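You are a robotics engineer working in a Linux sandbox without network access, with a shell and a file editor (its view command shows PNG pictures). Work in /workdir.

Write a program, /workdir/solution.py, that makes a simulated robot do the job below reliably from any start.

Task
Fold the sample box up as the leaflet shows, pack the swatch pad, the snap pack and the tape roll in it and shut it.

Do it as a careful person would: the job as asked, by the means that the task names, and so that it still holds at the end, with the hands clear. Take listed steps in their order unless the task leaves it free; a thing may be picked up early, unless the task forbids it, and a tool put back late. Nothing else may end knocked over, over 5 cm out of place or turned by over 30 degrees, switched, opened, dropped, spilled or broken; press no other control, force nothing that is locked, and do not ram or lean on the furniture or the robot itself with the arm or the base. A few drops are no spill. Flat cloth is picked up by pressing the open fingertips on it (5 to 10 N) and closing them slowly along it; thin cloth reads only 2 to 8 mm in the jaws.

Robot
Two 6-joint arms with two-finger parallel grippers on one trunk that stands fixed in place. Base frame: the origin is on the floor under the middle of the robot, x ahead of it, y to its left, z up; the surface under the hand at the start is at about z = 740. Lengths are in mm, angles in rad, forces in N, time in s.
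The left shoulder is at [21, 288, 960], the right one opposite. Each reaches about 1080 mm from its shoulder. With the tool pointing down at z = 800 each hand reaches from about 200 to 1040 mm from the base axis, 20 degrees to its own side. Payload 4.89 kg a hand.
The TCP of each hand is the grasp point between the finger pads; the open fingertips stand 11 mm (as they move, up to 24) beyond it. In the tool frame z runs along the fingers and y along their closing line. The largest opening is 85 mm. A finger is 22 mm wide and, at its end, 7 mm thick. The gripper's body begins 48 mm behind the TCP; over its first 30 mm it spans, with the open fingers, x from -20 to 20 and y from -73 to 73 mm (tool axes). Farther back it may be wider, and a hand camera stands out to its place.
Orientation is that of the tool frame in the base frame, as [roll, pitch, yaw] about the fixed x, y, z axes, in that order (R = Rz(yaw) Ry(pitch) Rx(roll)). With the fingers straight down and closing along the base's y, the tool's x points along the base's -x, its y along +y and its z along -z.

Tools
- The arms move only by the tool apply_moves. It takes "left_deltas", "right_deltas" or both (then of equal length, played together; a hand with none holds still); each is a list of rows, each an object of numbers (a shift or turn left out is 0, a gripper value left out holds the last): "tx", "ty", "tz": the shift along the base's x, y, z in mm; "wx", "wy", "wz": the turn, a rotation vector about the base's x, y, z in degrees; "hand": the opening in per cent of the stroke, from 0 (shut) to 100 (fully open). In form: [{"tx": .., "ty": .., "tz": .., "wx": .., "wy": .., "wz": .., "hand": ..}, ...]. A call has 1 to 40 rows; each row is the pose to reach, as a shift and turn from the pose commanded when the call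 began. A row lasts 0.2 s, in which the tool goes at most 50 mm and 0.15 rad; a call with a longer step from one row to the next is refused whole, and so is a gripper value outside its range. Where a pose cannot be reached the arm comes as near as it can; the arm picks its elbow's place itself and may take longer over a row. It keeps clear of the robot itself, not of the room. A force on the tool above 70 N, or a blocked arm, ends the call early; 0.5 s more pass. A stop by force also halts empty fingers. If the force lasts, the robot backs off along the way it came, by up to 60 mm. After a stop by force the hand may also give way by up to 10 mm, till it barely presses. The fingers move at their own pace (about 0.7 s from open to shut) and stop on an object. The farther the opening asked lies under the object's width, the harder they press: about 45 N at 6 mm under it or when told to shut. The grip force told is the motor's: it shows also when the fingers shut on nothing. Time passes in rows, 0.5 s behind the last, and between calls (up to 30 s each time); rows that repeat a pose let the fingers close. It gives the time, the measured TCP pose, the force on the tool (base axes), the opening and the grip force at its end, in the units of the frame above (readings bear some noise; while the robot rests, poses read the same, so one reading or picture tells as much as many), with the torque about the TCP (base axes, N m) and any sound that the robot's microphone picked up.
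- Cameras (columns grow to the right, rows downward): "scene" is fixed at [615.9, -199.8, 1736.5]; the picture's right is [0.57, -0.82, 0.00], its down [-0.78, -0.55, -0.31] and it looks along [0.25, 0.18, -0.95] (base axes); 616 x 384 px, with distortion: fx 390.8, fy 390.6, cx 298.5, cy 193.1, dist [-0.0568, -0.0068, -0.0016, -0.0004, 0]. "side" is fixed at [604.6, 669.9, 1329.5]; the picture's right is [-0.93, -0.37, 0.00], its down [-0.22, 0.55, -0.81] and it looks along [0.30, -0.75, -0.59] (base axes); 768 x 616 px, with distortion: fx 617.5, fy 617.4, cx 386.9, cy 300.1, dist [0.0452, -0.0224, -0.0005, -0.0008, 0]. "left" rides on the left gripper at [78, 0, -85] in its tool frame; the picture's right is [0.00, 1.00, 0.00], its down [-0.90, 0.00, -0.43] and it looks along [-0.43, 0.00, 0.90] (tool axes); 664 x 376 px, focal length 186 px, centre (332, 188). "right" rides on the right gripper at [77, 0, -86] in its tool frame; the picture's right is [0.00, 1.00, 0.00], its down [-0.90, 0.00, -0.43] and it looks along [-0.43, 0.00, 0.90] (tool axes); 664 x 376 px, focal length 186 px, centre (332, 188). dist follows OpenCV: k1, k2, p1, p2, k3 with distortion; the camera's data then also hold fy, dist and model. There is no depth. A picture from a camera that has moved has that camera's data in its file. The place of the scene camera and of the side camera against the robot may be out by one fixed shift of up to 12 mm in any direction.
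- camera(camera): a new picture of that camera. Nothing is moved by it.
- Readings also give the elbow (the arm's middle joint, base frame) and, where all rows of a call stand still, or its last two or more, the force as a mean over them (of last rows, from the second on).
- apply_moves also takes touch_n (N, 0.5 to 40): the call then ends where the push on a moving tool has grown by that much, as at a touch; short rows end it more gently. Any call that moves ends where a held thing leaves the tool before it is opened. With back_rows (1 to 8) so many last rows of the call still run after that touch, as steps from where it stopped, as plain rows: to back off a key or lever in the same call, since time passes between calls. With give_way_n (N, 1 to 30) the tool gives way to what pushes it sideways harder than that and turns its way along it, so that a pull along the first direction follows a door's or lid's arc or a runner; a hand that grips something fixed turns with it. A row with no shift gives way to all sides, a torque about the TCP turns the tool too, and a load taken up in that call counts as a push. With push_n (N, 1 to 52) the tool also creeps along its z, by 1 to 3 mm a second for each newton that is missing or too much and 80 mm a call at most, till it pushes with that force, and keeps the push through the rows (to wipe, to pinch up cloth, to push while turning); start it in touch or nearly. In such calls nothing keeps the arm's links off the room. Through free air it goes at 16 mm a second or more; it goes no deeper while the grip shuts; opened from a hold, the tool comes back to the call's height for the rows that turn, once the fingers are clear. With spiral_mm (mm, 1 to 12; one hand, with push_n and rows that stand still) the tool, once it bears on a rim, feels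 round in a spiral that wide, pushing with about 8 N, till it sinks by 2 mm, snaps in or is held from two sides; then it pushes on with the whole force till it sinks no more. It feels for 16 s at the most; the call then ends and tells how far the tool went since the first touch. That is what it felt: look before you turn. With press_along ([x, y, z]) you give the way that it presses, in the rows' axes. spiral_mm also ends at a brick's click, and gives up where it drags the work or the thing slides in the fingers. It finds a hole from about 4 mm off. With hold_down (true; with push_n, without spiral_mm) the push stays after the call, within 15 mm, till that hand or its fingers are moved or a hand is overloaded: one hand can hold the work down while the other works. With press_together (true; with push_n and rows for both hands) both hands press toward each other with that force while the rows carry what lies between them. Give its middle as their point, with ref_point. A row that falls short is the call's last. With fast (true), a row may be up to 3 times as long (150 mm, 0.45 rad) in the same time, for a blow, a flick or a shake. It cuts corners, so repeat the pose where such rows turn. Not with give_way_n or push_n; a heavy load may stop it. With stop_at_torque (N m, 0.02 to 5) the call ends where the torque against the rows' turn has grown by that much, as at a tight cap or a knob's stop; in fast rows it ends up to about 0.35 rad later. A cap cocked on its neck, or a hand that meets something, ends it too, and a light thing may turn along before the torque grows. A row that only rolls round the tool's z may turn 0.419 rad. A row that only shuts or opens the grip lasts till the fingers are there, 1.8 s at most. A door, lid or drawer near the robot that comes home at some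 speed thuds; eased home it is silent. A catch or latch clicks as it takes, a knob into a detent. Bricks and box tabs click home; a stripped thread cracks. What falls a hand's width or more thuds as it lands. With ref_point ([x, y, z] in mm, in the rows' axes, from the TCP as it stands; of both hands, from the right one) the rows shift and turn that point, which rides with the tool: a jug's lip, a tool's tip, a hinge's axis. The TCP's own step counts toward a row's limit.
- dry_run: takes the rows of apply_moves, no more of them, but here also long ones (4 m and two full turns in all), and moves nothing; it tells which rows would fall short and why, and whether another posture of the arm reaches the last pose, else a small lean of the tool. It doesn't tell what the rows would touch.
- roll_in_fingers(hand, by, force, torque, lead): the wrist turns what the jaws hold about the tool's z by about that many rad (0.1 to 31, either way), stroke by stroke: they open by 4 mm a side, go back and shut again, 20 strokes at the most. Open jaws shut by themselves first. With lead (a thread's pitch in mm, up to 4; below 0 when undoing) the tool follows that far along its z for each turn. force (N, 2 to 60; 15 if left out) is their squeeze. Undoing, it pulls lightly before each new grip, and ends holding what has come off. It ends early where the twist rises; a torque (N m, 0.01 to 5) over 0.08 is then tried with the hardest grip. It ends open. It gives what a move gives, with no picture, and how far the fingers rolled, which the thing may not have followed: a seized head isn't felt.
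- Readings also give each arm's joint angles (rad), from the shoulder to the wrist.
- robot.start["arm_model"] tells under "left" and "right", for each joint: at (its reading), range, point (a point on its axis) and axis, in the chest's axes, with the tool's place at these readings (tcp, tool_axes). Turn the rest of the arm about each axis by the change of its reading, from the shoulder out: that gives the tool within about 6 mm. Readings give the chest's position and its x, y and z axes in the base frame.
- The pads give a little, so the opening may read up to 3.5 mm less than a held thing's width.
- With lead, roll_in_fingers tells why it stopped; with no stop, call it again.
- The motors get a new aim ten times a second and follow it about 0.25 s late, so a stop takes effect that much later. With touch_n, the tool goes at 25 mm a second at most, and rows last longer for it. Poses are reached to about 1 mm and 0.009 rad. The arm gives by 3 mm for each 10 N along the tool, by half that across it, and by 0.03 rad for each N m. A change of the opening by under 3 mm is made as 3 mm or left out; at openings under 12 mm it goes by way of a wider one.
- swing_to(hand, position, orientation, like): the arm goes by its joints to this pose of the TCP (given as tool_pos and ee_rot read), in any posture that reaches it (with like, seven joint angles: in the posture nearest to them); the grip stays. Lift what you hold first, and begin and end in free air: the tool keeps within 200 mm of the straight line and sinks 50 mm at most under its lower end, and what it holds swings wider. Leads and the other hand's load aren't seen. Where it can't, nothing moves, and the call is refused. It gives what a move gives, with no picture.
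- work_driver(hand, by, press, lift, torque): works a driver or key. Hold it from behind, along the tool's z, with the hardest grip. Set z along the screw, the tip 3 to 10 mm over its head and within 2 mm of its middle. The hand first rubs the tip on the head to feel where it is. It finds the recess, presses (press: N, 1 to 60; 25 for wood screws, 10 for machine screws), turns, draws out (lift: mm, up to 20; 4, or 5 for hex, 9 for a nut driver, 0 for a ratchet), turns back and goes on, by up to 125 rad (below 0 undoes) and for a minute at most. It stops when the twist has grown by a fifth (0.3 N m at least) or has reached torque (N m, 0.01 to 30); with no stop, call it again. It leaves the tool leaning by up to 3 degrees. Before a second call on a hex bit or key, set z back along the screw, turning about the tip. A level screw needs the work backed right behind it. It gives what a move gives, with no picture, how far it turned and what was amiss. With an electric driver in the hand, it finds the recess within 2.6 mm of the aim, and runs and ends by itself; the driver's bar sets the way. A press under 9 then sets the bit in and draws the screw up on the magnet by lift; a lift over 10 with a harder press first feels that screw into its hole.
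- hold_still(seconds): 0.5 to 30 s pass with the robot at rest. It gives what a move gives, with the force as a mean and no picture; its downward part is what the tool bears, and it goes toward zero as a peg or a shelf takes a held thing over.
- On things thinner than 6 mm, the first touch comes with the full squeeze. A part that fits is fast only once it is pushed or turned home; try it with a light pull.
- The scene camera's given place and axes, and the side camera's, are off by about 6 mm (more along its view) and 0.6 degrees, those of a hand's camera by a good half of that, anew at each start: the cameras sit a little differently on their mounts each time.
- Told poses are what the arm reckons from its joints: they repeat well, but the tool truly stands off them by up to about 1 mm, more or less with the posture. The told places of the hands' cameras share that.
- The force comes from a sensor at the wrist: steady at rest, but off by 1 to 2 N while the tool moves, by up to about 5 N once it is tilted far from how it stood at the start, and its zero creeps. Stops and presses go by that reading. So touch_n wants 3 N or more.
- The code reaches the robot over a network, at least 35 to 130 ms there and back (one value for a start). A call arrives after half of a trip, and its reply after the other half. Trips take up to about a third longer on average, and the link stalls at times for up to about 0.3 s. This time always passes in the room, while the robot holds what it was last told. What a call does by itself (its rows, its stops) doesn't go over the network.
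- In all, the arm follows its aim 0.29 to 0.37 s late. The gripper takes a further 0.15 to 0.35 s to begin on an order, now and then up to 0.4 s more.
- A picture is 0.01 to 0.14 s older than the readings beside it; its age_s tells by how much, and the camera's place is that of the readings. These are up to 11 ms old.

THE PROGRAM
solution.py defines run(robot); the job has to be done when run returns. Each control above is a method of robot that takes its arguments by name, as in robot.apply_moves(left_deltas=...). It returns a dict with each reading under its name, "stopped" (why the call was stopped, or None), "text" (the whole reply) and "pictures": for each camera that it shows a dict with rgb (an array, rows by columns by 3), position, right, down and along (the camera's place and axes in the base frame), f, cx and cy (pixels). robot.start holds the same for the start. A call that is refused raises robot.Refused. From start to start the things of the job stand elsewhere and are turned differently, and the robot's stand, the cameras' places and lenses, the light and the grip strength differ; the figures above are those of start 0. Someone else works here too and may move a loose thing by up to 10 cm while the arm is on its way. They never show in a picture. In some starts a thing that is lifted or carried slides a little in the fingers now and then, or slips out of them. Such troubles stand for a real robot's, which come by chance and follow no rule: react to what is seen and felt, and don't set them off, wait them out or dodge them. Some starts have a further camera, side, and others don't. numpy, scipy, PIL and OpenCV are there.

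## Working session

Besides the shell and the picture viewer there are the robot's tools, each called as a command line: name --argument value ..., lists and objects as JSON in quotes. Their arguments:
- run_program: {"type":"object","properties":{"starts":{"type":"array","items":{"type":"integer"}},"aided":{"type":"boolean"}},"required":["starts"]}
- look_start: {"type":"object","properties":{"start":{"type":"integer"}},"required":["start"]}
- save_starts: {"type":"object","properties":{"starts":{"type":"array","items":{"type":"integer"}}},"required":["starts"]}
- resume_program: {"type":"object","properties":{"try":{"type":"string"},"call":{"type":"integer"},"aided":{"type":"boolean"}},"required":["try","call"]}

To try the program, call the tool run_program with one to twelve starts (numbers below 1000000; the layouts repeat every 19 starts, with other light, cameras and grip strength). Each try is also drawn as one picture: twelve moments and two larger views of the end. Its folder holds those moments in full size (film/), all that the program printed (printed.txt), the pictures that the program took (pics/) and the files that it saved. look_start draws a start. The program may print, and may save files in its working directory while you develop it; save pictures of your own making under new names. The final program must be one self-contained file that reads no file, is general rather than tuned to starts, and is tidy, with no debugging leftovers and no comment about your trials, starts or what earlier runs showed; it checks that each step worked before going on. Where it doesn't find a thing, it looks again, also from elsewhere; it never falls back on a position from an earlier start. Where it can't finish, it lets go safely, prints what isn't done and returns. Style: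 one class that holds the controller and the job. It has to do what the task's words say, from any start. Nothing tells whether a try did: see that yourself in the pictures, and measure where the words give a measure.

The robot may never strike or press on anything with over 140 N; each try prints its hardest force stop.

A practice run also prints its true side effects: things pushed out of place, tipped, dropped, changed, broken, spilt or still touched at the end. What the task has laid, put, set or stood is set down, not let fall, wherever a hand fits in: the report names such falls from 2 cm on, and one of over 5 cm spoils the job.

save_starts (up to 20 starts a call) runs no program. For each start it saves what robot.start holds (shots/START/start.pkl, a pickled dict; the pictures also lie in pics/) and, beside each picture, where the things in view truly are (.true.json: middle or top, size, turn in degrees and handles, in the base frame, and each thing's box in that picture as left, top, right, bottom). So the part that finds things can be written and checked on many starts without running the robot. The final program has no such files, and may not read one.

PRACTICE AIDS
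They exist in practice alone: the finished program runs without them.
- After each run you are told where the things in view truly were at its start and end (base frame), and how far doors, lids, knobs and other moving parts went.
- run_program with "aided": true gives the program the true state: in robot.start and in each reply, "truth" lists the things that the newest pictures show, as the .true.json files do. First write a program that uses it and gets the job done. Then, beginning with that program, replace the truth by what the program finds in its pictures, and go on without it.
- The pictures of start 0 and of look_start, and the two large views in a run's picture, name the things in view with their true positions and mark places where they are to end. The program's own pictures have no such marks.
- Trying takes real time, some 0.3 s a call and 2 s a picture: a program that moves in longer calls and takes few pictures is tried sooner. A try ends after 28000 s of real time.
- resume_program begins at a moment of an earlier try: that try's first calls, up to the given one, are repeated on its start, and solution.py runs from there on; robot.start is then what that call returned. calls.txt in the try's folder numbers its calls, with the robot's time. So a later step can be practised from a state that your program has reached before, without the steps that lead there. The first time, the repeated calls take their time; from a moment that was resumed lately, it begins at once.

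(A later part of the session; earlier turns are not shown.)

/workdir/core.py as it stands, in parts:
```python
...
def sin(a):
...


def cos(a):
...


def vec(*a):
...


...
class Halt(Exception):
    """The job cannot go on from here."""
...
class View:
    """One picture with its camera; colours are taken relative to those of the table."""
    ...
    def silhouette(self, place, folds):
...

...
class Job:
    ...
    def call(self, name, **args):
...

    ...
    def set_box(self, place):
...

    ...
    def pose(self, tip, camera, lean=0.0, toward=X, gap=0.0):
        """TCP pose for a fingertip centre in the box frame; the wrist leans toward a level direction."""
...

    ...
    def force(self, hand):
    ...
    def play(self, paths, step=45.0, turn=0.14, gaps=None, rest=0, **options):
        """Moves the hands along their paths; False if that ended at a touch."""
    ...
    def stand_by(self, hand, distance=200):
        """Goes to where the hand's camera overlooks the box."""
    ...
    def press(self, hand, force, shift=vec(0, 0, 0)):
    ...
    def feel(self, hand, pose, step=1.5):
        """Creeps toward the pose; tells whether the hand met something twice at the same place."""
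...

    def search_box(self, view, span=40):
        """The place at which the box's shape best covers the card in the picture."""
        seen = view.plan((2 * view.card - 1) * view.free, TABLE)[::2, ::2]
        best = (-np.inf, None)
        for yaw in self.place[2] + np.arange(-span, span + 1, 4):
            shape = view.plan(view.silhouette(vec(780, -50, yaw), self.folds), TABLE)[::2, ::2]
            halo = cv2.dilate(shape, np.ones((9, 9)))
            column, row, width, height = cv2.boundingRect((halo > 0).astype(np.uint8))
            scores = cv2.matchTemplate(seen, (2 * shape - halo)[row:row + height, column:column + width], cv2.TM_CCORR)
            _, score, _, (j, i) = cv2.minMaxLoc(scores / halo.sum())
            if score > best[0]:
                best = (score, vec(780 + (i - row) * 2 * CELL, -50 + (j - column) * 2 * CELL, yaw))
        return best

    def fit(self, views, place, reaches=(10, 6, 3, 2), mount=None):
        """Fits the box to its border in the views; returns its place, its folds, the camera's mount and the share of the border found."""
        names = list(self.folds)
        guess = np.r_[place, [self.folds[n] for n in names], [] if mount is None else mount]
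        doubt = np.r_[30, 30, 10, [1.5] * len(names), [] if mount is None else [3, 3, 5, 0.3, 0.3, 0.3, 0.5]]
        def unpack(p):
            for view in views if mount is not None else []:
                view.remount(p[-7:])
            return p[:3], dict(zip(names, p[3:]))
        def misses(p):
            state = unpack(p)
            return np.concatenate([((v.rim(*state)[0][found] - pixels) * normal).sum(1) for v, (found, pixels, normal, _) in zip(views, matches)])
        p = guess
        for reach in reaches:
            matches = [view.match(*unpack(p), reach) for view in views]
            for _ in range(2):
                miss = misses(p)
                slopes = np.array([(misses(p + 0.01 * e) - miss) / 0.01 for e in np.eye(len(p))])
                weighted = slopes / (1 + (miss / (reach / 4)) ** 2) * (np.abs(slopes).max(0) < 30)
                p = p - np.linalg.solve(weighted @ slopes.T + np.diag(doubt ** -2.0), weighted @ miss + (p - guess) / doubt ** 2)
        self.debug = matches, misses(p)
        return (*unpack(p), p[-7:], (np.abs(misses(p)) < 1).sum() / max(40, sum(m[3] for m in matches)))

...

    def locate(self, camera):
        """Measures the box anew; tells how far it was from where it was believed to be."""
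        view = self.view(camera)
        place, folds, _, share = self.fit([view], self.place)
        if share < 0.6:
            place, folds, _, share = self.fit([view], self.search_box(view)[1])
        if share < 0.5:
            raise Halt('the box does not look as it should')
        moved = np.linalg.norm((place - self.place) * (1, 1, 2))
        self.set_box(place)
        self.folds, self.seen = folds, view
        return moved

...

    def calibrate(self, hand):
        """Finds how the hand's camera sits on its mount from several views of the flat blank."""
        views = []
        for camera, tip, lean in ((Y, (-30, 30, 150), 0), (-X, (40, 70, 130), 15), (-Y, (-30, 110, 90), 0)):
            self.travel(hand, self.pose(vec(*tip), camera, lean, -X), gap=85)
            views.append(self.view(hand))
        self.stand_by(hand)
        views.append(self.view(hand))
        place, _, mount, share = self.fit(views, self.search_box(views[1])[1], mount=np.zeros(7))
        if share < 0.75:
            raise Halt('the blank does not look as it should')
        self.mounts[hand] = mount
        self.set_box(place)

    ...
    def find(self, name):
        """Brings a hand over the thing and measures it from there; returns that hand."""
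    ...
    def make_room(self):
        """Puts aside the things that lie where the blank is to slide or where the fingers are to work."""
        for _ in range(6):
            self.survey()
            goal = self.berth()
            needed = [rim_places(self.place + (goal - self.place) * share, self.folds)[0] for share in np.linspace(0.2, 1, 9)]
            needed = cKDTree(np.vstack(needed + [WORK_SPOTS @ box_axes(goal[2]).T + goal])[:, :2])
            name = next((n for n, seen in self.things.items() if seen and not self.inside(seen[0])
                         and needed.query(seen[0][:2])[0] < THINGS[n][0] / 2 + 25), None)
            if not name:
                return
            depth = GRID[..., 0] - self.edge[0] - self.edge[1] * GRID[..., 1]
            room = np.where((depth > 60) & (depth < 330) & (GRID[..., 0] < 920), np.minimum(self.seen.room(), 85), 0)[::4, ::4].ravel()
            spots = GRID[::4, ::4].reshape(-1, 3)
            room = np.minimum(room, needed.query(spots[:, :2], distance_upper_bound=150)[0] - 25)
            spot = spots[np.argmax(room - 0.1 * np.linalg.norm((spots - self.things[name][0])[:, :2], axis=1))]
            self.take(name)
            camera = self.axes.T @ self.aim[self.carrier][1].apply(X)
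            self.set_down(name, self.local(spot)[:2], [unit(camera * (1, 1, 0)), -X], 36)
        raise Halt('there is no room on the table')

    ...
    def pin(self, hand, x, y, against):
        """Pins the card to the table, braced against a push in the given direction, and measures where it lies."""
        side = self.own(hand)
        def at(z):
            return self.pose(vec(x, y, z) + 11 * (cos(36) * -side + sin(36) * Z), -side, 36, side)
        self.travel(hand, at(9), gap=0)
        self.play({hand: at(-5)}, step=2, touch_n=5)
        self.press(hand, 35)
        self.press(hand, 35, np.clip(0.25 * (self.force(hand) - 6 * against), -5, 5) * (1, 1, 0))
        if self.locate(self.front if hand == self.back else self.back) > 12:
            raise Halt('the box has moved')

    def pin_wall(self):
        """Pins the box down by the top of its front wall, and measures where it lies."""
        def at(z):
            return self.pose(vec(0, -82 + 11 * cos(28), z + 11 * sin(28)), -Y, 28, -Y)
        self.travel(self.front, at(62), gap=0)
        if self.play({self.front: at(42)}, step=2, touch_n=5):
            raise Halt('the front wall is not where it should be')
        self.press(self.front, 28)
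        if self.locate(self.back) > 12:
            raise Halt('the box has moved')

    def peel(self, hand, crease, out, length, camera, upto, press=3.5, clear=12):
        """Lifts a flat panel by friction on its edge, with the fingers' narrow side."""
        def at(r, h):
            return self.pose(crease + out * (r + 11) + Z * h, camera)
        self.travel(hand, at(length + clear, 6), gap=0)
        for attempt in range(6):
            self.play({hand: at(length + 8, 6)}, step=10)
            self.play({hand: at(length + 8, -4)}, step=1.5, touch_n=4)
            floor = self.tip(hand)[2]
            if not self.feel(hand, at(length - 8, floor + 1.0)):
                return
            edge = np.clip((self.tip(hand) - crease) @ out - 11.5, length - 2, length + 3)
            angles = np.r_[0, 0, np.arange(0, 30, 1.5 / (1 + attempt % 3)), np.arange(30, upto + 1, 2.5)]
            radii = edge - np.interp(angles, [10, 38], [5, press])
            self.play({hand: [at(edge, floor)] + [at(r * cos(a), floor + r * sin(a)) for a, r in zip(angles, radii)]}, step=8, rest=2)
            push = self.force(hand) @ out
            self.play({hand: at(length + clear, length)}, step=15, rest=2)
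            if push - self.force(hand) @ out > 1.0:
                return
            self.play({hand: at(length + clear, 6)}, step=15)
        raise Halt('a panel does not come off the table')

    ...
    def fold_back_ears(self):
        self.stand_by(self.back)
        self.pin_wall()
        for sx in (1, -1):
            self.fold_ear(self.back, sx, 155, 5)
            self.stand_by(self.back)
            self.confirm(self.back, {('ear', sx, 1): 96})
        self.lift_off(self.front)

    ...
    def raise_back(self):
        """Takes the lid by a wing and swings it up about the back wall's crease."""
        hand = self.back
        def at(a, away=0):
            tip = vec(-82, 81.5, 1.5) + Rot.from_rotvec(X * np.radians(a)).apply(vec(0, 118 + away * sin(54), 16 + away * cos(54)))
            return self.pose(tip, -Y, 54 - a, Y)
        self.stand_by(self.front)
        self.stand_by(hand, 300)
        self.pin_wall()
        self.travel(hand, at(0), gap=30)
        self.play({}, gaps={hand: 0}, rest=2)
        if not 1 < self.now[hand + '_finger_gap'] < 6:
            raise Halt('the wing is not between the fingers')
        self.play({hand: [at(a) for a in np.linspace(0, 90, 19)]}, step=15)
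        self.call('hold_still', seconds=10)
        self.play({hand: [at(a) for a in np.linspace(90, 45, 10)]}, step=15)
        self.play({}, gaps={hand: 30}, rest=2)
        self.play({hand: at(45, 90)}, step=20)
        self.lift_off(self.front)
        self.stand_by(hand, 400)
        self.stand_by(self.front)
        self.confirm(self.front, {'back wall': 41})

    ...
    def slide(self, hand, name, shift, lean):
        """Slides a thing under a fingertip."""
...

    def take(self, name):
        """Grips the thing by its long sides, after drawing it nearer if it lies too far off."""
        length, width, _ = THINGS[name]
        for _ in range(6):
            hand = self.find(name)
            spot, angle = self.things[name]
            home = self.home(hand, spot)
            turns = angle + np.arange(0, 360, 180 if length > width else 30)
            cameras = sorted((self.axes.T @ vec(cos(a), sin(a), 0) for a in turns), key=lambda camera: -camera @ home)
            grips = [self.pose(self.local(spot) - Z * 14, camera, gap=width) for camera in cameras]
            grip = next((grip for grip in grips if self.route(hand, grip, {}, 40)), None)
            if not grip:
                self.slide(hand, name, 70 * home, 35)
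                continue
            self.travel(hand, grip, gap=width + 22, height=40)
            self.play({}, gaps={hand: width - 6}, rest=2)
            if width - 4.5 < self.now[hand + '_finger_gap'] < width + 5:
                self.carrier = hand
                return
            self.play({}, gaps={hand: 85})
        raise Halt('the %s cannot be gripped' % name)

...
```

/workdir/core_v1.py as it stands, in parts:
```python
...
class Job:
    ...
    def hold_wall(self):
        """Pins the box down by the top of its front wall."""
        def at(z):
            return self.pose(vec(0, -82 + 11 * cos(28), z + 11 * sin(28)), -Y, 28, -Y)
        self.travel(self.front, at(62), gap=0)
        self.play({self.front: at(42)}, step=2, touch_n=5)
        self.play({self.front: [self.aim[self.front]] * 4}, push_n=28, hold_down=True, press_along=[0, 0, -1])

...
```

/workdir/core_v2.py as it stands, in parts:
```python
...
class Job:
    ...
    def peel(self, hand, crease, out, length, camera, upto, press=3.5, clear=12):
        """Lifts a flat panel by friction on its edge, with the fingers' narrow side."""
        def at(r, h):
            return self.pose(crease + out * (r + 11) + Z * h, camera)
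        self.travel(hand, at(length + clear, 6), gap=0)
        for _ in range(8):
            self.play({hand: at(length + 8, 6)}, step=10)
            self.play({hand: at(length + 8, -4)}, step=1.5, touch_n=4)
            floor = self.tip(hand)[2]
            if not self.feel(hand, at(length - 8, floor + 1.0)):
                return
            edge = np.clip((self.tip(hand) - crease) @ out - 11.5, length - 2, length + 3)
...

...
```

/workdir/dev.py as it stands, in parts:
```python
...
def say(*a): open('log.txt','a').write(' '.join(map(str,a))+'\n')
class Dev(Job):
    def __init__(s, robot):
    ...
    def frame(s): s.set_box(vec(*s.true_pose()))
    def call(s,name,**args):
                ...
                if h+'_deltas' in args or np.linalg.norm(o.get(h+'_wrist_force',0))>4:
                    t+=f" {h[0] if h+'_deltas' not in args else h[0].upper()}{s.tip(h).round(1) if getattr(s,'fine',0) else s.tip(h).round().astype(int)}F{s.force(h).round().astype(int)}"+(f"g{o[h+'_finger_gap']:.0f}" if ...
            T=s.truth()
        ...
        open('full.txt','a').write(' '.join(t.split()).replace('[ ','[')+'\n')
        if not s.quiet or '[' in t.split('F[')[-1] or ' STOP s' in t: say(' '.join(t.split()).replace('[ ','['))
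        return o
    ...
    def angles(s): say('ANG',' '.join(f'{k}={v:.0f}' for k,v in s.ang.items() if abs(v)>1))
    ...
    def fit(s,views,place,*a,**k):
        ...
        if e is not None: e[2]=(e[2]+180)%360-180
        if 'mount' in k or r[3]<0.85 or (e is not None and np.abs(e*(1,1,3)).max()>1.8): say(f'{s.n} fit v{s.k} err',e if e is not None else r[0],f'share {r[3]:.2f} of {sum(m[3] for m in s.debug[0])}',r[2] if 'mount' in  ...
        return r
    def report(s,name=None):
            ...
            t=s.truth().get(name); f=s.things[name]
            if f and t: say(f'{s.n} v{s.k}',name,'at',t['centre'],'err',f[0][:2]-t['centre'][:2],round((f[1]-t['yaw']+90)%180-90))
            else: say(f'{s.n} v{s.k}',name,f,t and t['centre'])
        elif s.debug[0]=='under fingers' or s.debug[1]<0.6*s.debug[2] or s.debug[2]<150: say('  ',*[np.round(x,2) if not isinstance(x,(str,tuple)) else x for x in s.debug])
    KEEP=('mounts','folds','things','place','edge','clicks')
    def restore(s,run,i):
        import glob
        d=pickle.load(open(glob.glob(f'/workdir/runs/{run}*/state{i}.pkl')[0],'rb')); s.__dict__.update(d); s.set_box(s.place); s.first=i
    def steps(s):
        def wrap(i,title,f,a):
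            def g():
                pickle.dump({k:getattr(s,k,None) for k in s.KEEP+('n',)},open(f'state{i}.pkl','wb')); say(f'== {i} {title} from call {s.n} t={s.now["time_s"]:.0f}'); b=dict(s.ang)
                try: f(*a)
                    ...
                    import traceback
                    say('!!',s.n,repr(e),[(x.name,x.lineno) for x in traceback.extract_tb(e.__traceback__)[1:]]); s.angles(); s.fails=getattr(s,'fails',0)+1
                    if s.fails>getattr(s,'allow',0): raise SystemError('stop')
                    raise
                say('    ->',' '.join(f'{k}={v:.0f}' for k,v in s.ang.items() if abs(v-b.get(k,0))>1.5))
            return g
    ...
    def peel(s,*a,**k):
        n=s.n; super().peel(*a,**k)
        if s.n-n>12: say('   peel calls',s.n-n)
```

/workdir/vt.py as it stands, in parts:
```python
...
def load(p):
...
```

```bash
cd /workdir
./FL 276 323 | cut -c1-70 | grep -v "160 22\|146 22\|145 22"
```

```text
276 L[141 224 7]F[0 0 0] box(1,-2,0.2)
277 L[142 224 0]F[-1 0 2] box(1,-2,0.2) STOP touch
278 L[136 224 1]F[2 0 1] box(1,-2,0.2) STOP touch
279 L[136 224 1]F[2 0 1] box(1,-2,0.2) STOP touch
280 L[115 224 32]F[-1 0 0] box(1,-2,0.2) clear=15
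283 L[141 224 6]F[-1 0 0] box(1,-2,0.2)
284 L[141 224 0]F[0 0 1] box(1,-2,0.2) STOP touch
285 L[136 224 1]F[2 0 1] box(1,-2,0.2) STOP touch
286 L[136 224 1]F[2 0 1] box(1,-2,0.2) STOP touch
287 L[127 223 17]F[-1 0 -1] box(1,-2,0.2) clear=15
288 L[116 223 32]F[0 0 0] box(1,-2,0.2) clear=15
291 L[141 223 6]F[0 0 1] box(1,-2,0.2)
292 L[141 224 0]F[0 0 1] box(1,-2,0.2) STOP touch
293 L[136 224 1]F[2 0 0] box(1,-2,0.2) STOP touch
294 L[136 224 1]F[2 0 1] box(1,-2,0.2) STOP touch
295 L[129 224 11]F[-1 -1 0] clear=15
296 L[115 224 32]F[0 -1 0] clear=15
297 L[144 225 39]F[-1 -1 0]
299 L[141 224 5]F[-1 0 0]
300 L[141 224 0]F[-1 -1 2] STOP touch
301 L[136 224 1]F[1 0 1] STOP touch
302 L[136 224 1]F[3 0 1] STOP touch
303 L[115 223 32]F[-1 0 0] clear=15
305 L[144 224 6]F[0 0 1]
306 L[140 224 6]F[0 -1 0]
307 L[141 224 0]F[-1 -1 1] STOP touch
308 L[136 224 1]F[1 0 1] STOP touch
309 L[136 224 0]F[2 0 1] STOP touch
310 L[127 224 17]F[0 -1 0] clear=15
311 L[115 224 32]F[0 -1 0] clear=15
314 L[141 224 7]F[0 -1 0]
315 L[141 224 0]F[0 0 1] STOP touch
316 L[136 224 1]F[1 -1 1] Rw=2 STOP touch
317 L[136 224 1]F[3 -1 1] STOP touch
318 L[134 224 13]F[15 -2 0] Rw=18 clear=14
319 L[118 224 34]F[7 0 4] Rw=56 clear=14
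320 L[144 225 40]F[-1 -1 0] Rw=26
321 L[137 225 4]F[0 -1 0]
322 L[64 225 14]F[1 0 5] Rw=152
323 hold r[-45 213 9]F[-5 0 35]
```

```bash
cd /workdir && cat > solution.py <<'E'
import sys; sys.path.insert(0,'/workdir')
from dev import *
def run(robot):
    d=Dev(robot); d.quiet=True; d.frame(); d.fine=1; hand=d.back
    crease=vec(82,224,0); out=X; length=42
    def trial(over=5,lean=0,roll=0,dz=0,gap=0,lift=1,top=18):
        def at(r,h,a=0):
            l=lean+min(a,roll)
            return d.pose(crease+out*(r+11*cos(l))+Z*(h+11*abs(sin(l))),-X,l,-out,gap)
        d.play({hand:at(52,6)},step=15,gaps={hand:gap} if abs(gap-d.now[hand+'_finger_gap'])>3 else None)
        d.play({hand:at(51,-4)},step=1.5,touch_n=4)
        floor=d.aim[hand][0][2]-at(0,0)[0][2]
        d.feel(hand,at(34,floor+lift))
        edge=(d.aim[hand][0]-at(0,0)[0])@(d.axes@out)-0.5
        r=edge-over
        d.play({hand:[at(edge+(2 if dz else 0),floor+dz)]*(3 if dz else 1)+[at(r*cos(a),floor+dz*(a<5)+r*sin(a),a) for a in np.r_[0,0,np.linspace(0,top,10)]]},step=8,rest=2)
        res=f"{d.ang['Rw']:.0f}/{d.force(hand)[0]:.0f}"; c=d.least
        d.play({hand:at(54,14)},step=15)
        return res+(f"r{d.ang['Rw']:.1f}" if d.ang['Rw']>.2 else '')+(f'c{c:.0f}' if c<10 else '')
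    for kw in [{},dict(over=2),dict(over=8),dict(dz=-2),dict(dz=-2,over=2),dict(gap=20),dict(lean=6),dict(roll=8),{}]:
        try: say(kw,[trial(**kw) for _ in range(5)])
        except Halt as e: say(kw,e)
E
```

```text
(no output)
```

resume_program --try "049_start5" --call 276 --aided true

```text
start 5: the program ran to its end; ended at 1177 s after 271 calls; force stops 0; side effects: trim box lid is still touched; picture: runs/050_start5/film.png
truly, at the start (base frame, mm): sample box middle [711.0, -153.0, 741.0], turned 1.0 degrees; swatch pad middle [892.0, 331.0, 749.0], turned 13.0 degrees; sample box inside top [710.0, -151.0, 743.0], turned 1.0 degrees; snap pack middle [946.0, -335.0, 749.0], turned -39.0 degrees; tape roll middle [912.0, -209.0, 750.0], turned 45.0 degrees; sample box inner wall middle [713.0, -317.0, 741.0], turned to -0.0 degrees (shut 90.0, open 0.0); sample box left front ear middle [600.0, -262.0, 741.0], turned to -0.0 degrees (shut 90.0, open 0.0); sample box wall top middle [712.0, -289.0, 741.0], turned to -0.0 degrees (shut 90.0, open 0.0); sample box front wall middle [712.0, -260.0, 741.0], turned to -0.0 degrees (shut 90.0, open 0.0); sample box lid flap middle [706.0, 154.0, 741.0], turned to 0.0 degrees (shut 90.0, open 0.0); sample box lid middle [707.0, 57.0, 741.0], turned to 0.0 degrees (shut 90.0, open 0.0); sample box left lid wing middle [606.0, 58.0, 741.0], turned to 0.0 degrees (shut 90.0, open 0.0); sample box left side middle [598.0, -154.0, 741.0], turned to 0.0 degrees (shut 90.0, open 0.0); sample box right front ear middle [824.0, -258.0, 741.0], turned to -0.0 degrees (shut 90.0, open 0.0); sample box right lid wing middle [809.0, 61.0, 741.0], turned to 0.0 degrees (shut 90.0, open 0.0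); sample box back wall middle [709.0, -45.0, 741.0], turned to -0.0 degrees (shut 90.0, open 0.0)
truly, at the end (base frame, mm): sample box middle [633.0, -76.0, 742.0], turned -2.0 degrees; swatch pad middle [892.0, 331.0, 749.0], turned 13.0 degrees; sample box inside top [634.0, -75.0, 743.0], turned -2.0 degrees; snap pack middle [946.0, -335.0, 749.0], turned -39.0 degrees; tape roll middle [912.0, -209.0, 750.0], turned 45.0 degrees; sample box lid middle [640.0, 133.0, 741.0], turned to 0.0 degrees (shut 90.0, open 0.0); sample box right lid wing middle [740.0, 133.0, 747.0], turned to 17.2 degrees (shut 90.0, open 0.0); sample box left lid wing middle [538.0, 139.0, 742.0], turned to 0.3 degrees (shut 90.0, open 0.0); sample box back wall middle [637.0, 31.0, 741.0], turned to -0.0 degrees (shut 90.0, open 0.0); sample box lid flap middle [643.0, 230.0, 742.0], turned to 0.1 degrees (shut 90.0, open 0.0); sample box left back ear middle [577.0, 1.0, 767.0], turned to 95.7 degrees (shut 90.0, open 0.0); sample box right back ear middle [694.0, -2.0, 767.0], turned to 93.5 degrees (shut 90.0, open 0.0); sample box left side middle [547.0, -74.0, 767.0], turned to 89.2 degrees (shut 90.0, open 0.0); sample box right side middle [720.0, -79.0, 767.0], turned to 89.2 degrees (shut 90.0, open 0.0); sample box inner wall middle [631.0, -151.0, 767.0], turned to 89.1 degrees (shut 90.0, open 0.0); sample box left front ear middle [574.0, -153.0, 767.0], turned to 89.6 degrees (shut 90.0, open 0.0)
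truly, parts that move: sample box inner wall turns from 90 (shut) to 0 (open) degrees: -0 at the start, -0.5 to 108.9 on the way, 89.1 at the end; sample box left front ear turns from 90 (shut) to 0 (open) degrees: -0 at the start, -8.6 to 143.6 on the way, 89.6 at the end; sample box wall top turns from 90 (shut) to 0 (open) degrees: -0 at the start, -0 to 111.3 on the way, 90.1 at the end; sample box front wall turns from 90 (shut) to 0 (open) degrees: -0 at the start, -0 to 90.8 on the way, 89.4 at the end; sample box lid flap turns from 90 (shut) to 0 (open) degrees: 0 at the start, 0 to 0.1 on the way, 0.1 at the end; sample box lid turns from 90 (shut) to 0 (open) degrees: 0 at the start, 0 to 0.1 on the way, 0 at the end; sample box left lid wing turns from 90 (shut) to 0 (open) degrees: 0 at the start, 0 to 0.3 on the way, 0.3 at the end; sample box left side turns from 90 (shut) to 0 (open) degrees: 0 at the start, 0 to 138.7 on the way, 89.2 at the end
```

```bash
cd /workdir && ./L
```

```text
/workdir/runs/050_start5
{} ['16/16r0.9', '17/15r2.5', '18/15r3.9', '21/15r5.7', '23/13r7.1']
{'over': 2} ['22/7r7.8', '22/7r8.5', '22/7r8.7', '24/5r9.5', '25/6r9.9']
{'over': 8} ['30/15r11.5', '30/13r12.7', '31/15r13.4', '31/14r14.1', '32/13r14.5']
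{'dz': -2} ['32/6r14.8', '32/7r15.1', '32/7r15.2', '32/6r15.4', '32/8r15.6']
{'dz': -2, 'over': 2} ['28/2r15.6', '30/3r15.6', '30/3r15.6', '29/3r15.7', '30/2r15.5']
{'gap': 20} ['32/7r15.6', '33/7r15.9', '32/7r15.9', '33/7r15.9', '32/8r16.0']
{'lean': 6} ['34/8r16.3', '34/8r16.6', '33/8r16.5', '34/9r16.5', '34/7r16.6']
{'roll': 8} ['34/12r16.7', '34/9r16.8', '35/12r17.0', '35/10r17.0', '34/11r17.2']
{} ['34/7r17.1', '33/8r17.1', '35/6r17.2', '34/7r17.3', '34/7r17.2']
```

```bash
cd /workdir && python3 - <<'E'
s=open('core.py').read()
s=s.replace("angles = np.r_[0, 0, np.arange(0, 30, 1.5 / (1 + attempt % 3)), np.arange(30, upto + 1, 2.5)]","angles = np.r_[0, 0, np.arange(0, 14, 2), [14] * 25, np.linspace(16, upto, int(upto / 4))]")
s=s.replace("for attempt in range(6):\n            self.play({hand: at(length + 8, 6)}","for _ in range(8):\n            self.play({hand: at(length + 8, 6)}")
s=s.replace('''        """Lifts a flat panel by friction on its edge, with the fingers' narrow side."""''','''        """Lifts a flat panel by friction on its edge; a pause on the way sets the crease, so that a second go grips better."""''')
open('core.py','w').write(s)
s=open('dev.py').read()
s=s.replace("""(f"g{o[h+'_finger_gap']:.0f}" if""","""(f"g{o[h+'_finger_gap']:.0f}"+(f"/{o[h+'_grip_force']:.0f}N" if o[h+'_grip_force']>3 else '') if""")
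s=s.replace("raise SystemError('stop')","raise Stop()").replace("class Dev(Job):","class Stop(Exception): pass\nclass Dev(Job):")
s+='''    def run(s):
        try: super().run()
        except Stop: pass
        s.angles()
'''
s=s.replace("s.__dict__.update(d);","s.__dict__.update(d); s.reply=s.robot.start;")
open('dev.py','w').write(s)
E
cat > full_dev.py <<'E'
import sys; sys.path.insert(0,'/workdir')
from dev import *
def run(robot):
    d=Dev(robot); d.quiet=True; d.allow=3; d.run()
E
cat > solution.py <<'E'
import sys; sys.path.insert(0,'/workdir')
from dev import *
def run(robot):
    d=Dev(robot); d.quiet=True; d.restore('049',12); d.allow=4; d.run()
E
```

```text
(no output)
```

resume_program --try "049_start5" --call 411 --aided true

```text
start 5: the program ran to its end; ended at 1211 s after 109 calls; force stops 0; side effects: none; picture: runs/051_start5/film.png
truly, at the start (base frame, mm): sample box middle [711.0, -153.0, 741.0], turned 1.0 degrees; swatch pad middle [892.0, 331.0, 749.0], turned 13.0 degrees; sample box inside top [710.0, -151.0, 743.0], turned 1.0 degrees; snap pack middle [946.0, -335.0, 749.0], turned -39.0 degrees; tape roll middle [912.0, -209.0, 750.0], turned 45.0 degrees; sample box inner wall middle [713.0, -317.0, 741.0], turned to -0.0 degrees (shut 90.0, open 0.0); sample box left front ear middle [600.0, -262.0, 741.0], turned to -0.0 degrees (shut 90.0, open 0.0); sample box wall top middle [712.0, -289.0, 741.0], turned to -0.0 degrees (shut 90.0, open 0.0); sample box front wall middle [712.0, -260.0, 741.0], turned to -0.0 degrees (shut 90.0, open 0.0); sample box lid flap middle [706.0, 154.0, 741.0], turned to 0.0 degrees (shut 90.0, open 0.0); sample box lid middle [707.0, 57.0, 741.0], turned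 to 0.0 degrees (shut 90.0, open 0.0); sample box left lid wing middle [606.0, 58.0, 741.0], turned to 0.0 degrees (shut 90.0, open 0.0); sample box left side middle [598.0, -154.0, 741.0], turned to 0.0 degrees (shut 90.0, open 0.0); sample box right front ear middle [824.0, -258.0, 741.0], turned to -0.0 degrees (shut 90.0, open 0.0); sample box right lid wing middle [809.0, 61.0, 741.0], turned to 0.0 degrees (shut 90.0, open 0.0); sample box back wall middle [709.0, -45.0, 741.0], turned to -0.0 degrees (shut 90.0, open 0.0)
truly, at the end (base frame, mm): sample box middle [631.0, -79.0, 741.0], turned -2.0 degrees; swatch pad middle [595.0, -90.0, 752.0], turned 92.0 degrees; snap pack middle [662.0, -107.0, 752.0], turned -91.0 degrees; sample box wall top middle [628.0, -157.0, 793.0], turned to 90.1 degrees (shut 90.0, open 0.0); sample box front wall middle [628.0, -161.0, 767.0], turned to 89.4 degrees (shut 90.0, open 0.0); sample box lid flap middle [629.0, -149.0, 772.0], turned to 87.3 degrees (shut 90.0, open 0.0); sample box inner wall middle [629.0, -153.0, 767.0], turned to 89.1 degrees (shut 90.0, open 0.0); sample box lid middle [631.0, -72.0, 793.0], turned to 92.3 degrees (shut 90.0, open 0.0); sample box right lid wing middle [713.0, -77.0, 773.0], turned to 90.8 degrees (shut 90.0, open 0.0); sample box right side middle [718.0, -81.0, 767.0], turned to 89.3 degrees (shut 90.0, open 0.0); sample box back wall middle [634.0, 4.0, 767.0], turned to 87.5 degrees (shut 90.0, open 0.0); sample box right back ear middle [692.0, -2.0, 767.0], turned to 89.4 degrees (shut 90.0, open 0.0); sample box left lid wing middle [549.0, -72.0, 773.0], turned to 89.9 degrees (shut 90.0, open 0.0); sample box left side middle [544.0, -76.0, 767.0], turned to 89.3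 degrees (shut 90.0, open 0.0); sample box left back ear middle [575.0, 2.0, 767.0], turned to 89.4 degrees (shut 90.0, open 0.0)
truly, parts that move: sample box inner wall turns from 90 (shut) to 0 (open) degrees: -0 at the start, -0 to 89.1 on the way, 89.1 at the end; sample box left front ear turns from 90 (shut) to 0 (open) degrees: -0 at the start, -0 to 89.6 on the way, 89.6 at the end; sample box wall top turns from 90 (shut) to 0 (open) degrees: -0 at the start, -0 to 90.1 on the way, 90.1 at the end; sample box front wall turns from 90 (shut) to 0 (open) degrees: -0 at the start, -0 to 90.5 on the way, 89.4 at the end; sample box lid flap turns from 90 (shut) to 0 (open) degrees: 0 at the start, 0 to 105.9 on the way, 87.3 at the end; sample box lid turns from 90 (shut) to 0 (open) degrees: 0 at the start, -0.9 to 92.3 on the way, 92.3 at the end; sample box left lid wing turns from 90 (shut) to 0 (open) degrees: 0 at the start, 0 to 154.7 on the way, 89.9 at the end; sample box left side turns from 90 (shut) to 0 (open) degrees: 0 at the start, 0 to 89.3 on the way, 89.3 at the end
Could not shut the lid: the box does not look as it should.
The box is folded, packed and shut.
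```

```bash
cd /workdir && ./L
```

```text
/workdir/runs/051_start5
== 12 pack the swatch pad from call 411 t=1004
415 v1 swatch pad at [892.0, 331.0, 749.0] err [0.2 0.5] 0
418 v2 swatch pad at [892.0, 331.0, 749.0] err [0.1 0.8] 0
432 v3 swatch pad at [597.0, -89.0, 752.0] err [0. 0.] 1
    -> Flap=54 Rw=92 Lw=90 BW=36 Rbe=94 Lbe=96 WT=90 FW=89 IW=89 Ls=89 Rs=89 Lfe=90
== 13 pack the snap pack from call 432 t=1049
435 v4 snap pack at [946.0, -335.0, 749.0] err [-3.  -0.2] 0
438 v5 snap pack at [946.0, -335.0, 749.0] err [-2.3 -0. ] 0
451 v6 snap pack at [661.0, -106.0, 752.0] err [1. 0.] 1
    -> 
== 14 pack the tape roll from call 451 t=1085
454 v7 tape roll at [912.0, -209.0, 750.0] err [-1.  1.] -45
457 v8 tape roll at [912.0, -209.0, 750.0] err [-1.  1.] -45
470 v9 tape roll at [662.0, -42.0, 753.0] err [1. 1.] -44
    -> 
== 15 shut the lid from call 470 t=1118
474 fit v10 err [-1.   0.1  0.4] share 0.81 of 161 [92 90 87 87 90 91 90 96 96 95 95 57 38]
480 fit v11 err [-3.   4.  -1.2] share 0.04 of 217 [92 90 87 87 90 91 90 96 96 95 95 57 38]
480 fit v11 err [ 96.8 100.2  32.6] share 0.11 of 164 [94 92 87 87 90 91 90 96 96 95 95 57 38]
!! 480 Halt('the box does not look as it should') [('shut', 966), ('pin_wall', 702), ('locate', 527)]
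ANG Flap=54 Rw=92 Lw=90 BW=36 Rbe=94 Lbe=96 WT=90 FW=90 IW=89 Ls=89 Rs=89 Lfe=90
486 fit v12 err [-1.9  7.1  0.6] share 0.73 of 367 [ 0.   0.2  1.5 -0.2 -0.1  0.   0.4]
489 fit v13 err [-1.2  0.2  0.4] share 0.82 of 169 [92 91 86 86 90 91 90 96 96 95 95 57 37]
== 15 shut the lid from call 489 t=1151
493 fit v14 err [-0.9  0.3  0.3] share 0.83 of 166 [91 90 86 86 90 91 90 96 96 95 95 57 37]
520 fit v16 err [ 0.2  0.5 -0.1] share 0.82 of 244 [92 91 86 86 90 91 90 96 96 89 89 89 89 89]
    -> Flap=87 Lid=92 BW=88 Rbe=89 Lbe=89
ANG Flap=87 Lid=92 Rw=91 Lw=90 BW=88 Rbe=89 Lbe=89 WT=90 FW=89 IW=89 Ls=89 Rs=89 Lfe=90
Could not shut the lid: the box does not look as it should.
The box is folded, packed and shut.
```

```bash
cd /workdir; cat > ov.py <<'E'
import sys,glob,pickle
from mock import *
# ov.py run n,n,n [cols] [scale]
ims=[]
for n in sys.argv[2].split(','):
    d=pickle.load(open(glob.glob(f'runs/{sys.argv[1]}*/view{int(n):02d}.pkl')[0],'rb'))
    v=View(d['pic'],d['mount'],d['sph']); im=d['pic']['rgb'].copy()
    for m,c in ((v.card,(0,255,0)),(v.silhouette(d['place'],d['folds']),(0,0,255)),(v.free,(255,0,0))):
        cv2.drawContours(im,cv2.findContours((m>.5).astype(np.uint8),cv2.RETR_LIST,cv2.CHAIN_APPROX_NONE)[0],-1,c,1)
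    im=cv2.resize(im,(664,376)); cv2.putText(im,n+d['cam'],(5,20),0,.6,(255,255,0),2); ims.append(im)
c=min(len(ims),int(sys.argv[3]) if len(sys.argv)>3 else 2)
while len(ims)%c: ims.append(0*ims[0])
cv2.imwrite('v/a.png',np.vstack([np.hstack(ims[i:i+c]) for i in range(0,len(ims),c)])[...,::-1])
E
python3 ov.py 051 10,11,15,16,9,4
```

```text
(no output)
```

View /workdir/v/a.png

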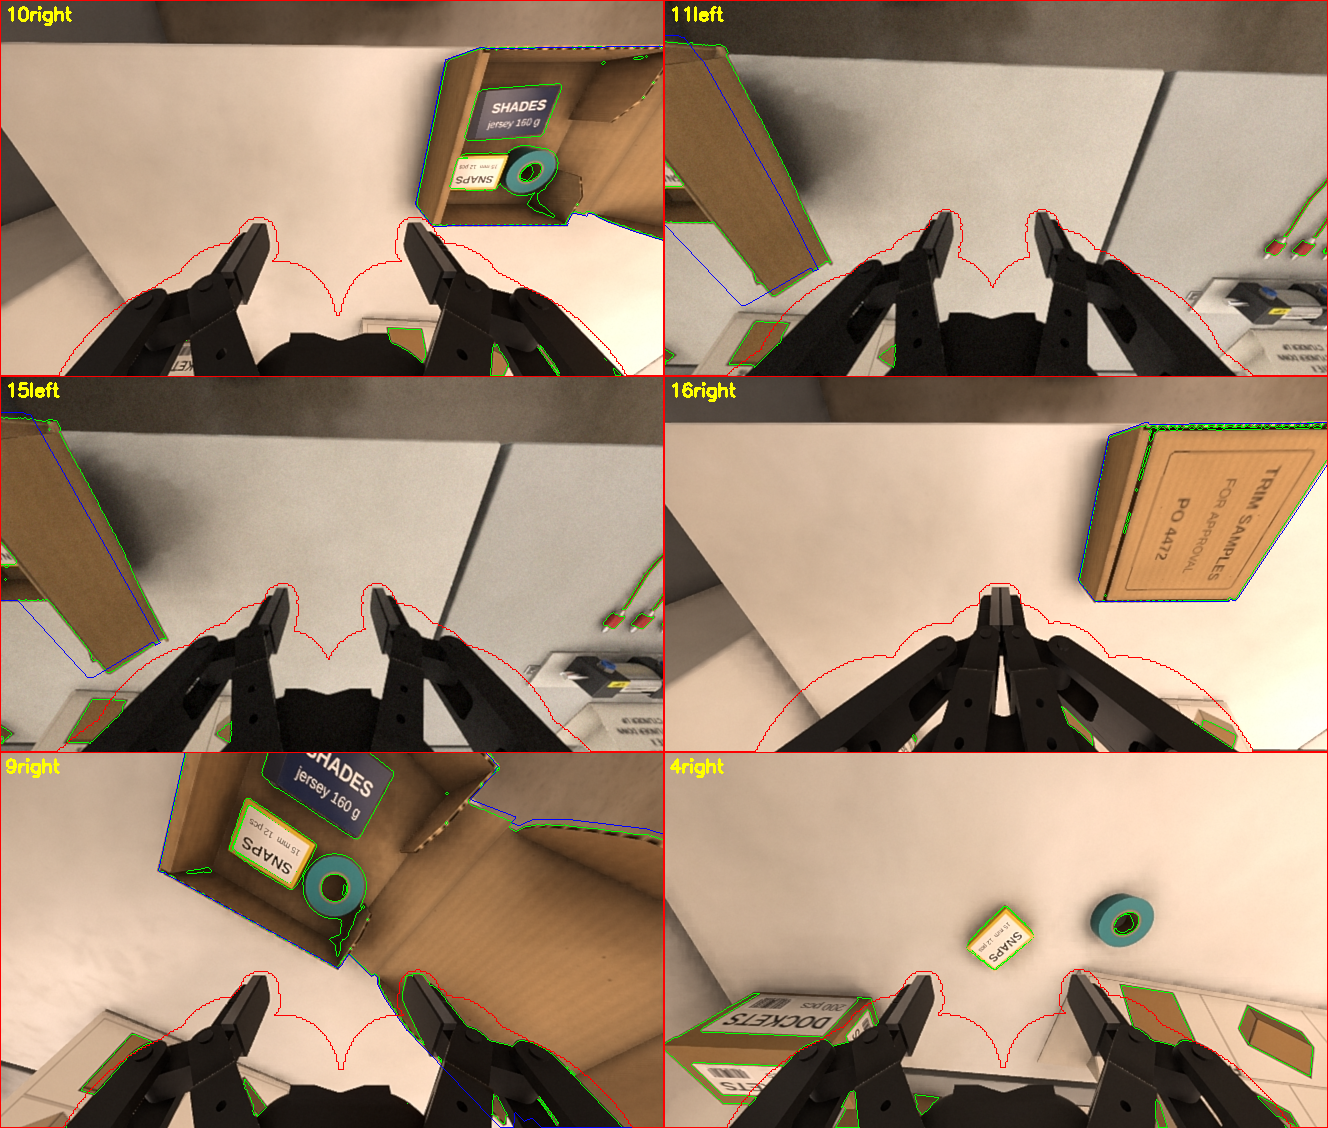

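```bash
cd /workdir && cat > ed.py <<'E'
class Ed:
    def __init__(s,f='/workdir/core.py'): s.f=f; s.s=open(f).read()
    def rep(s,a,b):
        assert s.s.count(a)>=1,a
        s.s=s.s.replace(a,b)
    def between(s,a,b,new):
        i=s.s.index(a); j=s.s.index(b,i) if b else len(s.s); s.s=s.s[:i]+new+s.s[j:]
    def save(s): open(s.f,'w').write(s.s)
E
python3 - <<'E'
from ed import Ed
e=Ed()
e.rep('''"""Pins the box down by the top of its front wall, and measures where it lies."""''','''"""Pins the box down by the top of its front wall."""''')
e.rep('''        self.press(self.front, 28)
        if self.locate(self.back) > 12:
            raise Halt('the box has moved')
''','''        self.press(self.front, 28)
''')
e.rep('''        if self.locate(self.front if hand == self.back else self.back) > 12:
            raise Halt('the box has moved')
''','''        self.locate(self.front if hand == self.back else self.back, leeway=12)
''')
e.rep('''        self.stand_by(self.back)
        self.pin_wall()
''','''        self.stand_by(self.back)
        self.pin_wall()
        self.locate(self.back, leeway=12)
''')
e.rep('''        self.stand_by(hand, 300)
        self.pin_wall()
''','''        self.stand_by(hand, 300)
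        self.pin_wall()
        self.locate(hand, leeway=12)
''')
e.between("    def locate(","    def calibrate",'''    def locate(self, camera, leeway=np.inf, new={}):
        """Measures the box anew, and the angles of its new folds."""
        view, folds = self.view(camera), {**self.folds, **new}
        place, angles, _, share = self.fit([view], self.place, new)
        if share < 0.6:
            place, angles, _, share = self.fit([view], self.search_box(view, folds=folds)[1], new)
        if share < 0.5:
            raise Halt('the box does not look as it should')
        for name in new:
            change = view.silhouette(place, angles) - view.silhouette(place, {**angles, name: 0})
            self.debug = name, (change * (2 * view.card - 1) * view.free).sum(), (abs(change) * view.free).sum()
            self.report()
            if (change * (2 * view.card - 1) * view.free).sum() < -50:
                raise Halt('a fold has not taken')
        moved = np.linalg.norm((place - self.place) * (1, 1, 2))
        self.set_box(place)
        self.folds.update({name: angles[name] for name in new})
        if moved > leeway:
            raise Halt('the box has moved')

''')
import re
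e.s=re.sub(r"self\.confirm\((self\.\w+|\w+), ",r"self.locate(\1, new=",e.s)
e.between("    def fit(","        def unpack",'''    def fit(self, views, place, new={}, mount=None):
        """Fits the box to its border in the views; returns its place, its folds, the camera's mount and the share of the border found."""
        names = {**self.folds, **new}
        guess = np.r_[place, list(names.values()), [] if mount is None else mount]
        doubt = np.r_[30, 30, 10, [1.0 if name in self.folds else 3.0 for name in names], [] if mount is None else [3, 3, 5, 0.3, 0.3, 0.3, 0.5]]
''')
e.rep("for reach in reaches:","for reach in (10, 6, 3, 2):")
e.rep("def search_box(self, view, span=40):","def search_box(self, view, span=40, folds=None):")
e.rep("view.silhouette(vec(780, -50, yaw), self.folds)","view.silhouette(vec(780, -50, yaw), folds or self.folds)")
e.rep('''        for _ in range(6):
            hand = self.find(name)
            spot, angle = self.things[name]
            home''','''        for again in range(6):
            hand = self.find(name) if again else hand
            spot, angle = self.things[name]
            home''')
e.rep("def take(self, name):","def take(self, hand, name):")
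e.rep("            self.take(name)\n            camera","            self.take(self.find(name), name)\n            camera")
e.rep("self.take(name)","self.take(hand, name)")
e.save()
e=Ed('/workdir/dev.py')
e.rep("""say(f'== {i} {title} from call {s.n} t={s.now["time_s"]:.0f}'); b=dict(s.ang)""","""n0=s.n; b=dict(s.ang); f0=dict(s.folds)""")
e.rep("say('!!',s.n,","say('!! step',i,'from',n0,'at',s.n,")
e.rep("""say('    ->',' '.join(f'{k}={v:.0f}' for k,v in s.ang.items() if abs(v-b.get(k,0))>1.5))""","""open('log.txt','a').write(f'#{i}@{n0} '+','.join(f'{k}{v:.0f}' for k,v in s.ang.items() if abs(v-b.get(k,v if s.first==i else 0))>2.5 and not (i==6 and abs(v-89.5)<1.5))+''.join(f'~{v:.0f}' for k,v in s.folds.items() if k not in f0)+' ')""")
e.rep("    KEEP=","    first=0\n    KEEP=")
e.rep("if 'mount' in k or r[3]<0.85 or (e is not None and np.abs(e*(1,1,3)).max()>1.8):","if r[3]<0.75 or (e is not None and np.abs(e*(1,1,3)).max()>(2 if views[0].size[0]==376 else 20)):")
e.rep("if f and t: say(","if f and t:\n                if np.abs(f[0][:2]-t['centre'][:2]).max()>3.5 or name!='tape roll' and abs((f[1]-t['yaw']+90)%180-90)>3: say(")
e.rep("elif s.debug[0]=='under fingers' or s.debug[1]<0.6*s.debug[2] or s.debug[2]<150:","elif (s.debug[1]<0.3 or np.abs(s.debug[2]).max()>22) if s.debug[0]=='under fingers' else (s.debug[1]<0.6*s.debug[2]-20):")
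e.rep("if s.n-n>12: say('   peel calls',s.n-n)","if s.n-n>13: open('log.txt','a').write(f'(peels {round((s.n-n-1)/8)}) ')")
e.rep("    def run(s):","""    def slide(s,hand,name,shift,lean):
        super().slide(hand,name,shift,lean); open('log.txt','a').write(f'(slide {name} {s.n}) ')
    def set_down(s,name,spot,c,h):
        if h<50: open('log.txt','a').write(f'(park {name} {s.n} {s.things[name][0][:2].round()}->{(s.origin+s.axes@vec(*spot,0))[:2].round()}) ')
        super().set_down(name,spot,c,h)
    def drag(s,g):
        open('log.txt','a').write('d'); super().drag(g)
    def run(s):""")
e.rep("        except Stop: pass\n","        except Stop: pass\n        s.call('hold_still',seconds=20); s.call('camera',camera='scene'); say('end',s.n,s.now['time_s'])\n")
e.rep("if not s.quiet or '[' in t.split('F[')[-1] or ' STOP s' in t:","if not s.quiet or '[' in t.split('F[')[-1].replace('[heard: click, click]','') or ' STOP s' in t and 'left the tool' not in t:")
e.save()
E
cat > L <<'E'
#!/bin/bash
# L [n newest runs]
for r in $(ls -d /workdir/runs/* | sort | tail -${1:-1}); do echo "=== $(basename $r)"; cat $r/log.txt; grep -A12 Traceback $r/printed.txt | tail -4 | cut -c1-200; done
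E
cp full_dev.py solution.py; python3 -c "import solution"
```

```text
(no output)
```

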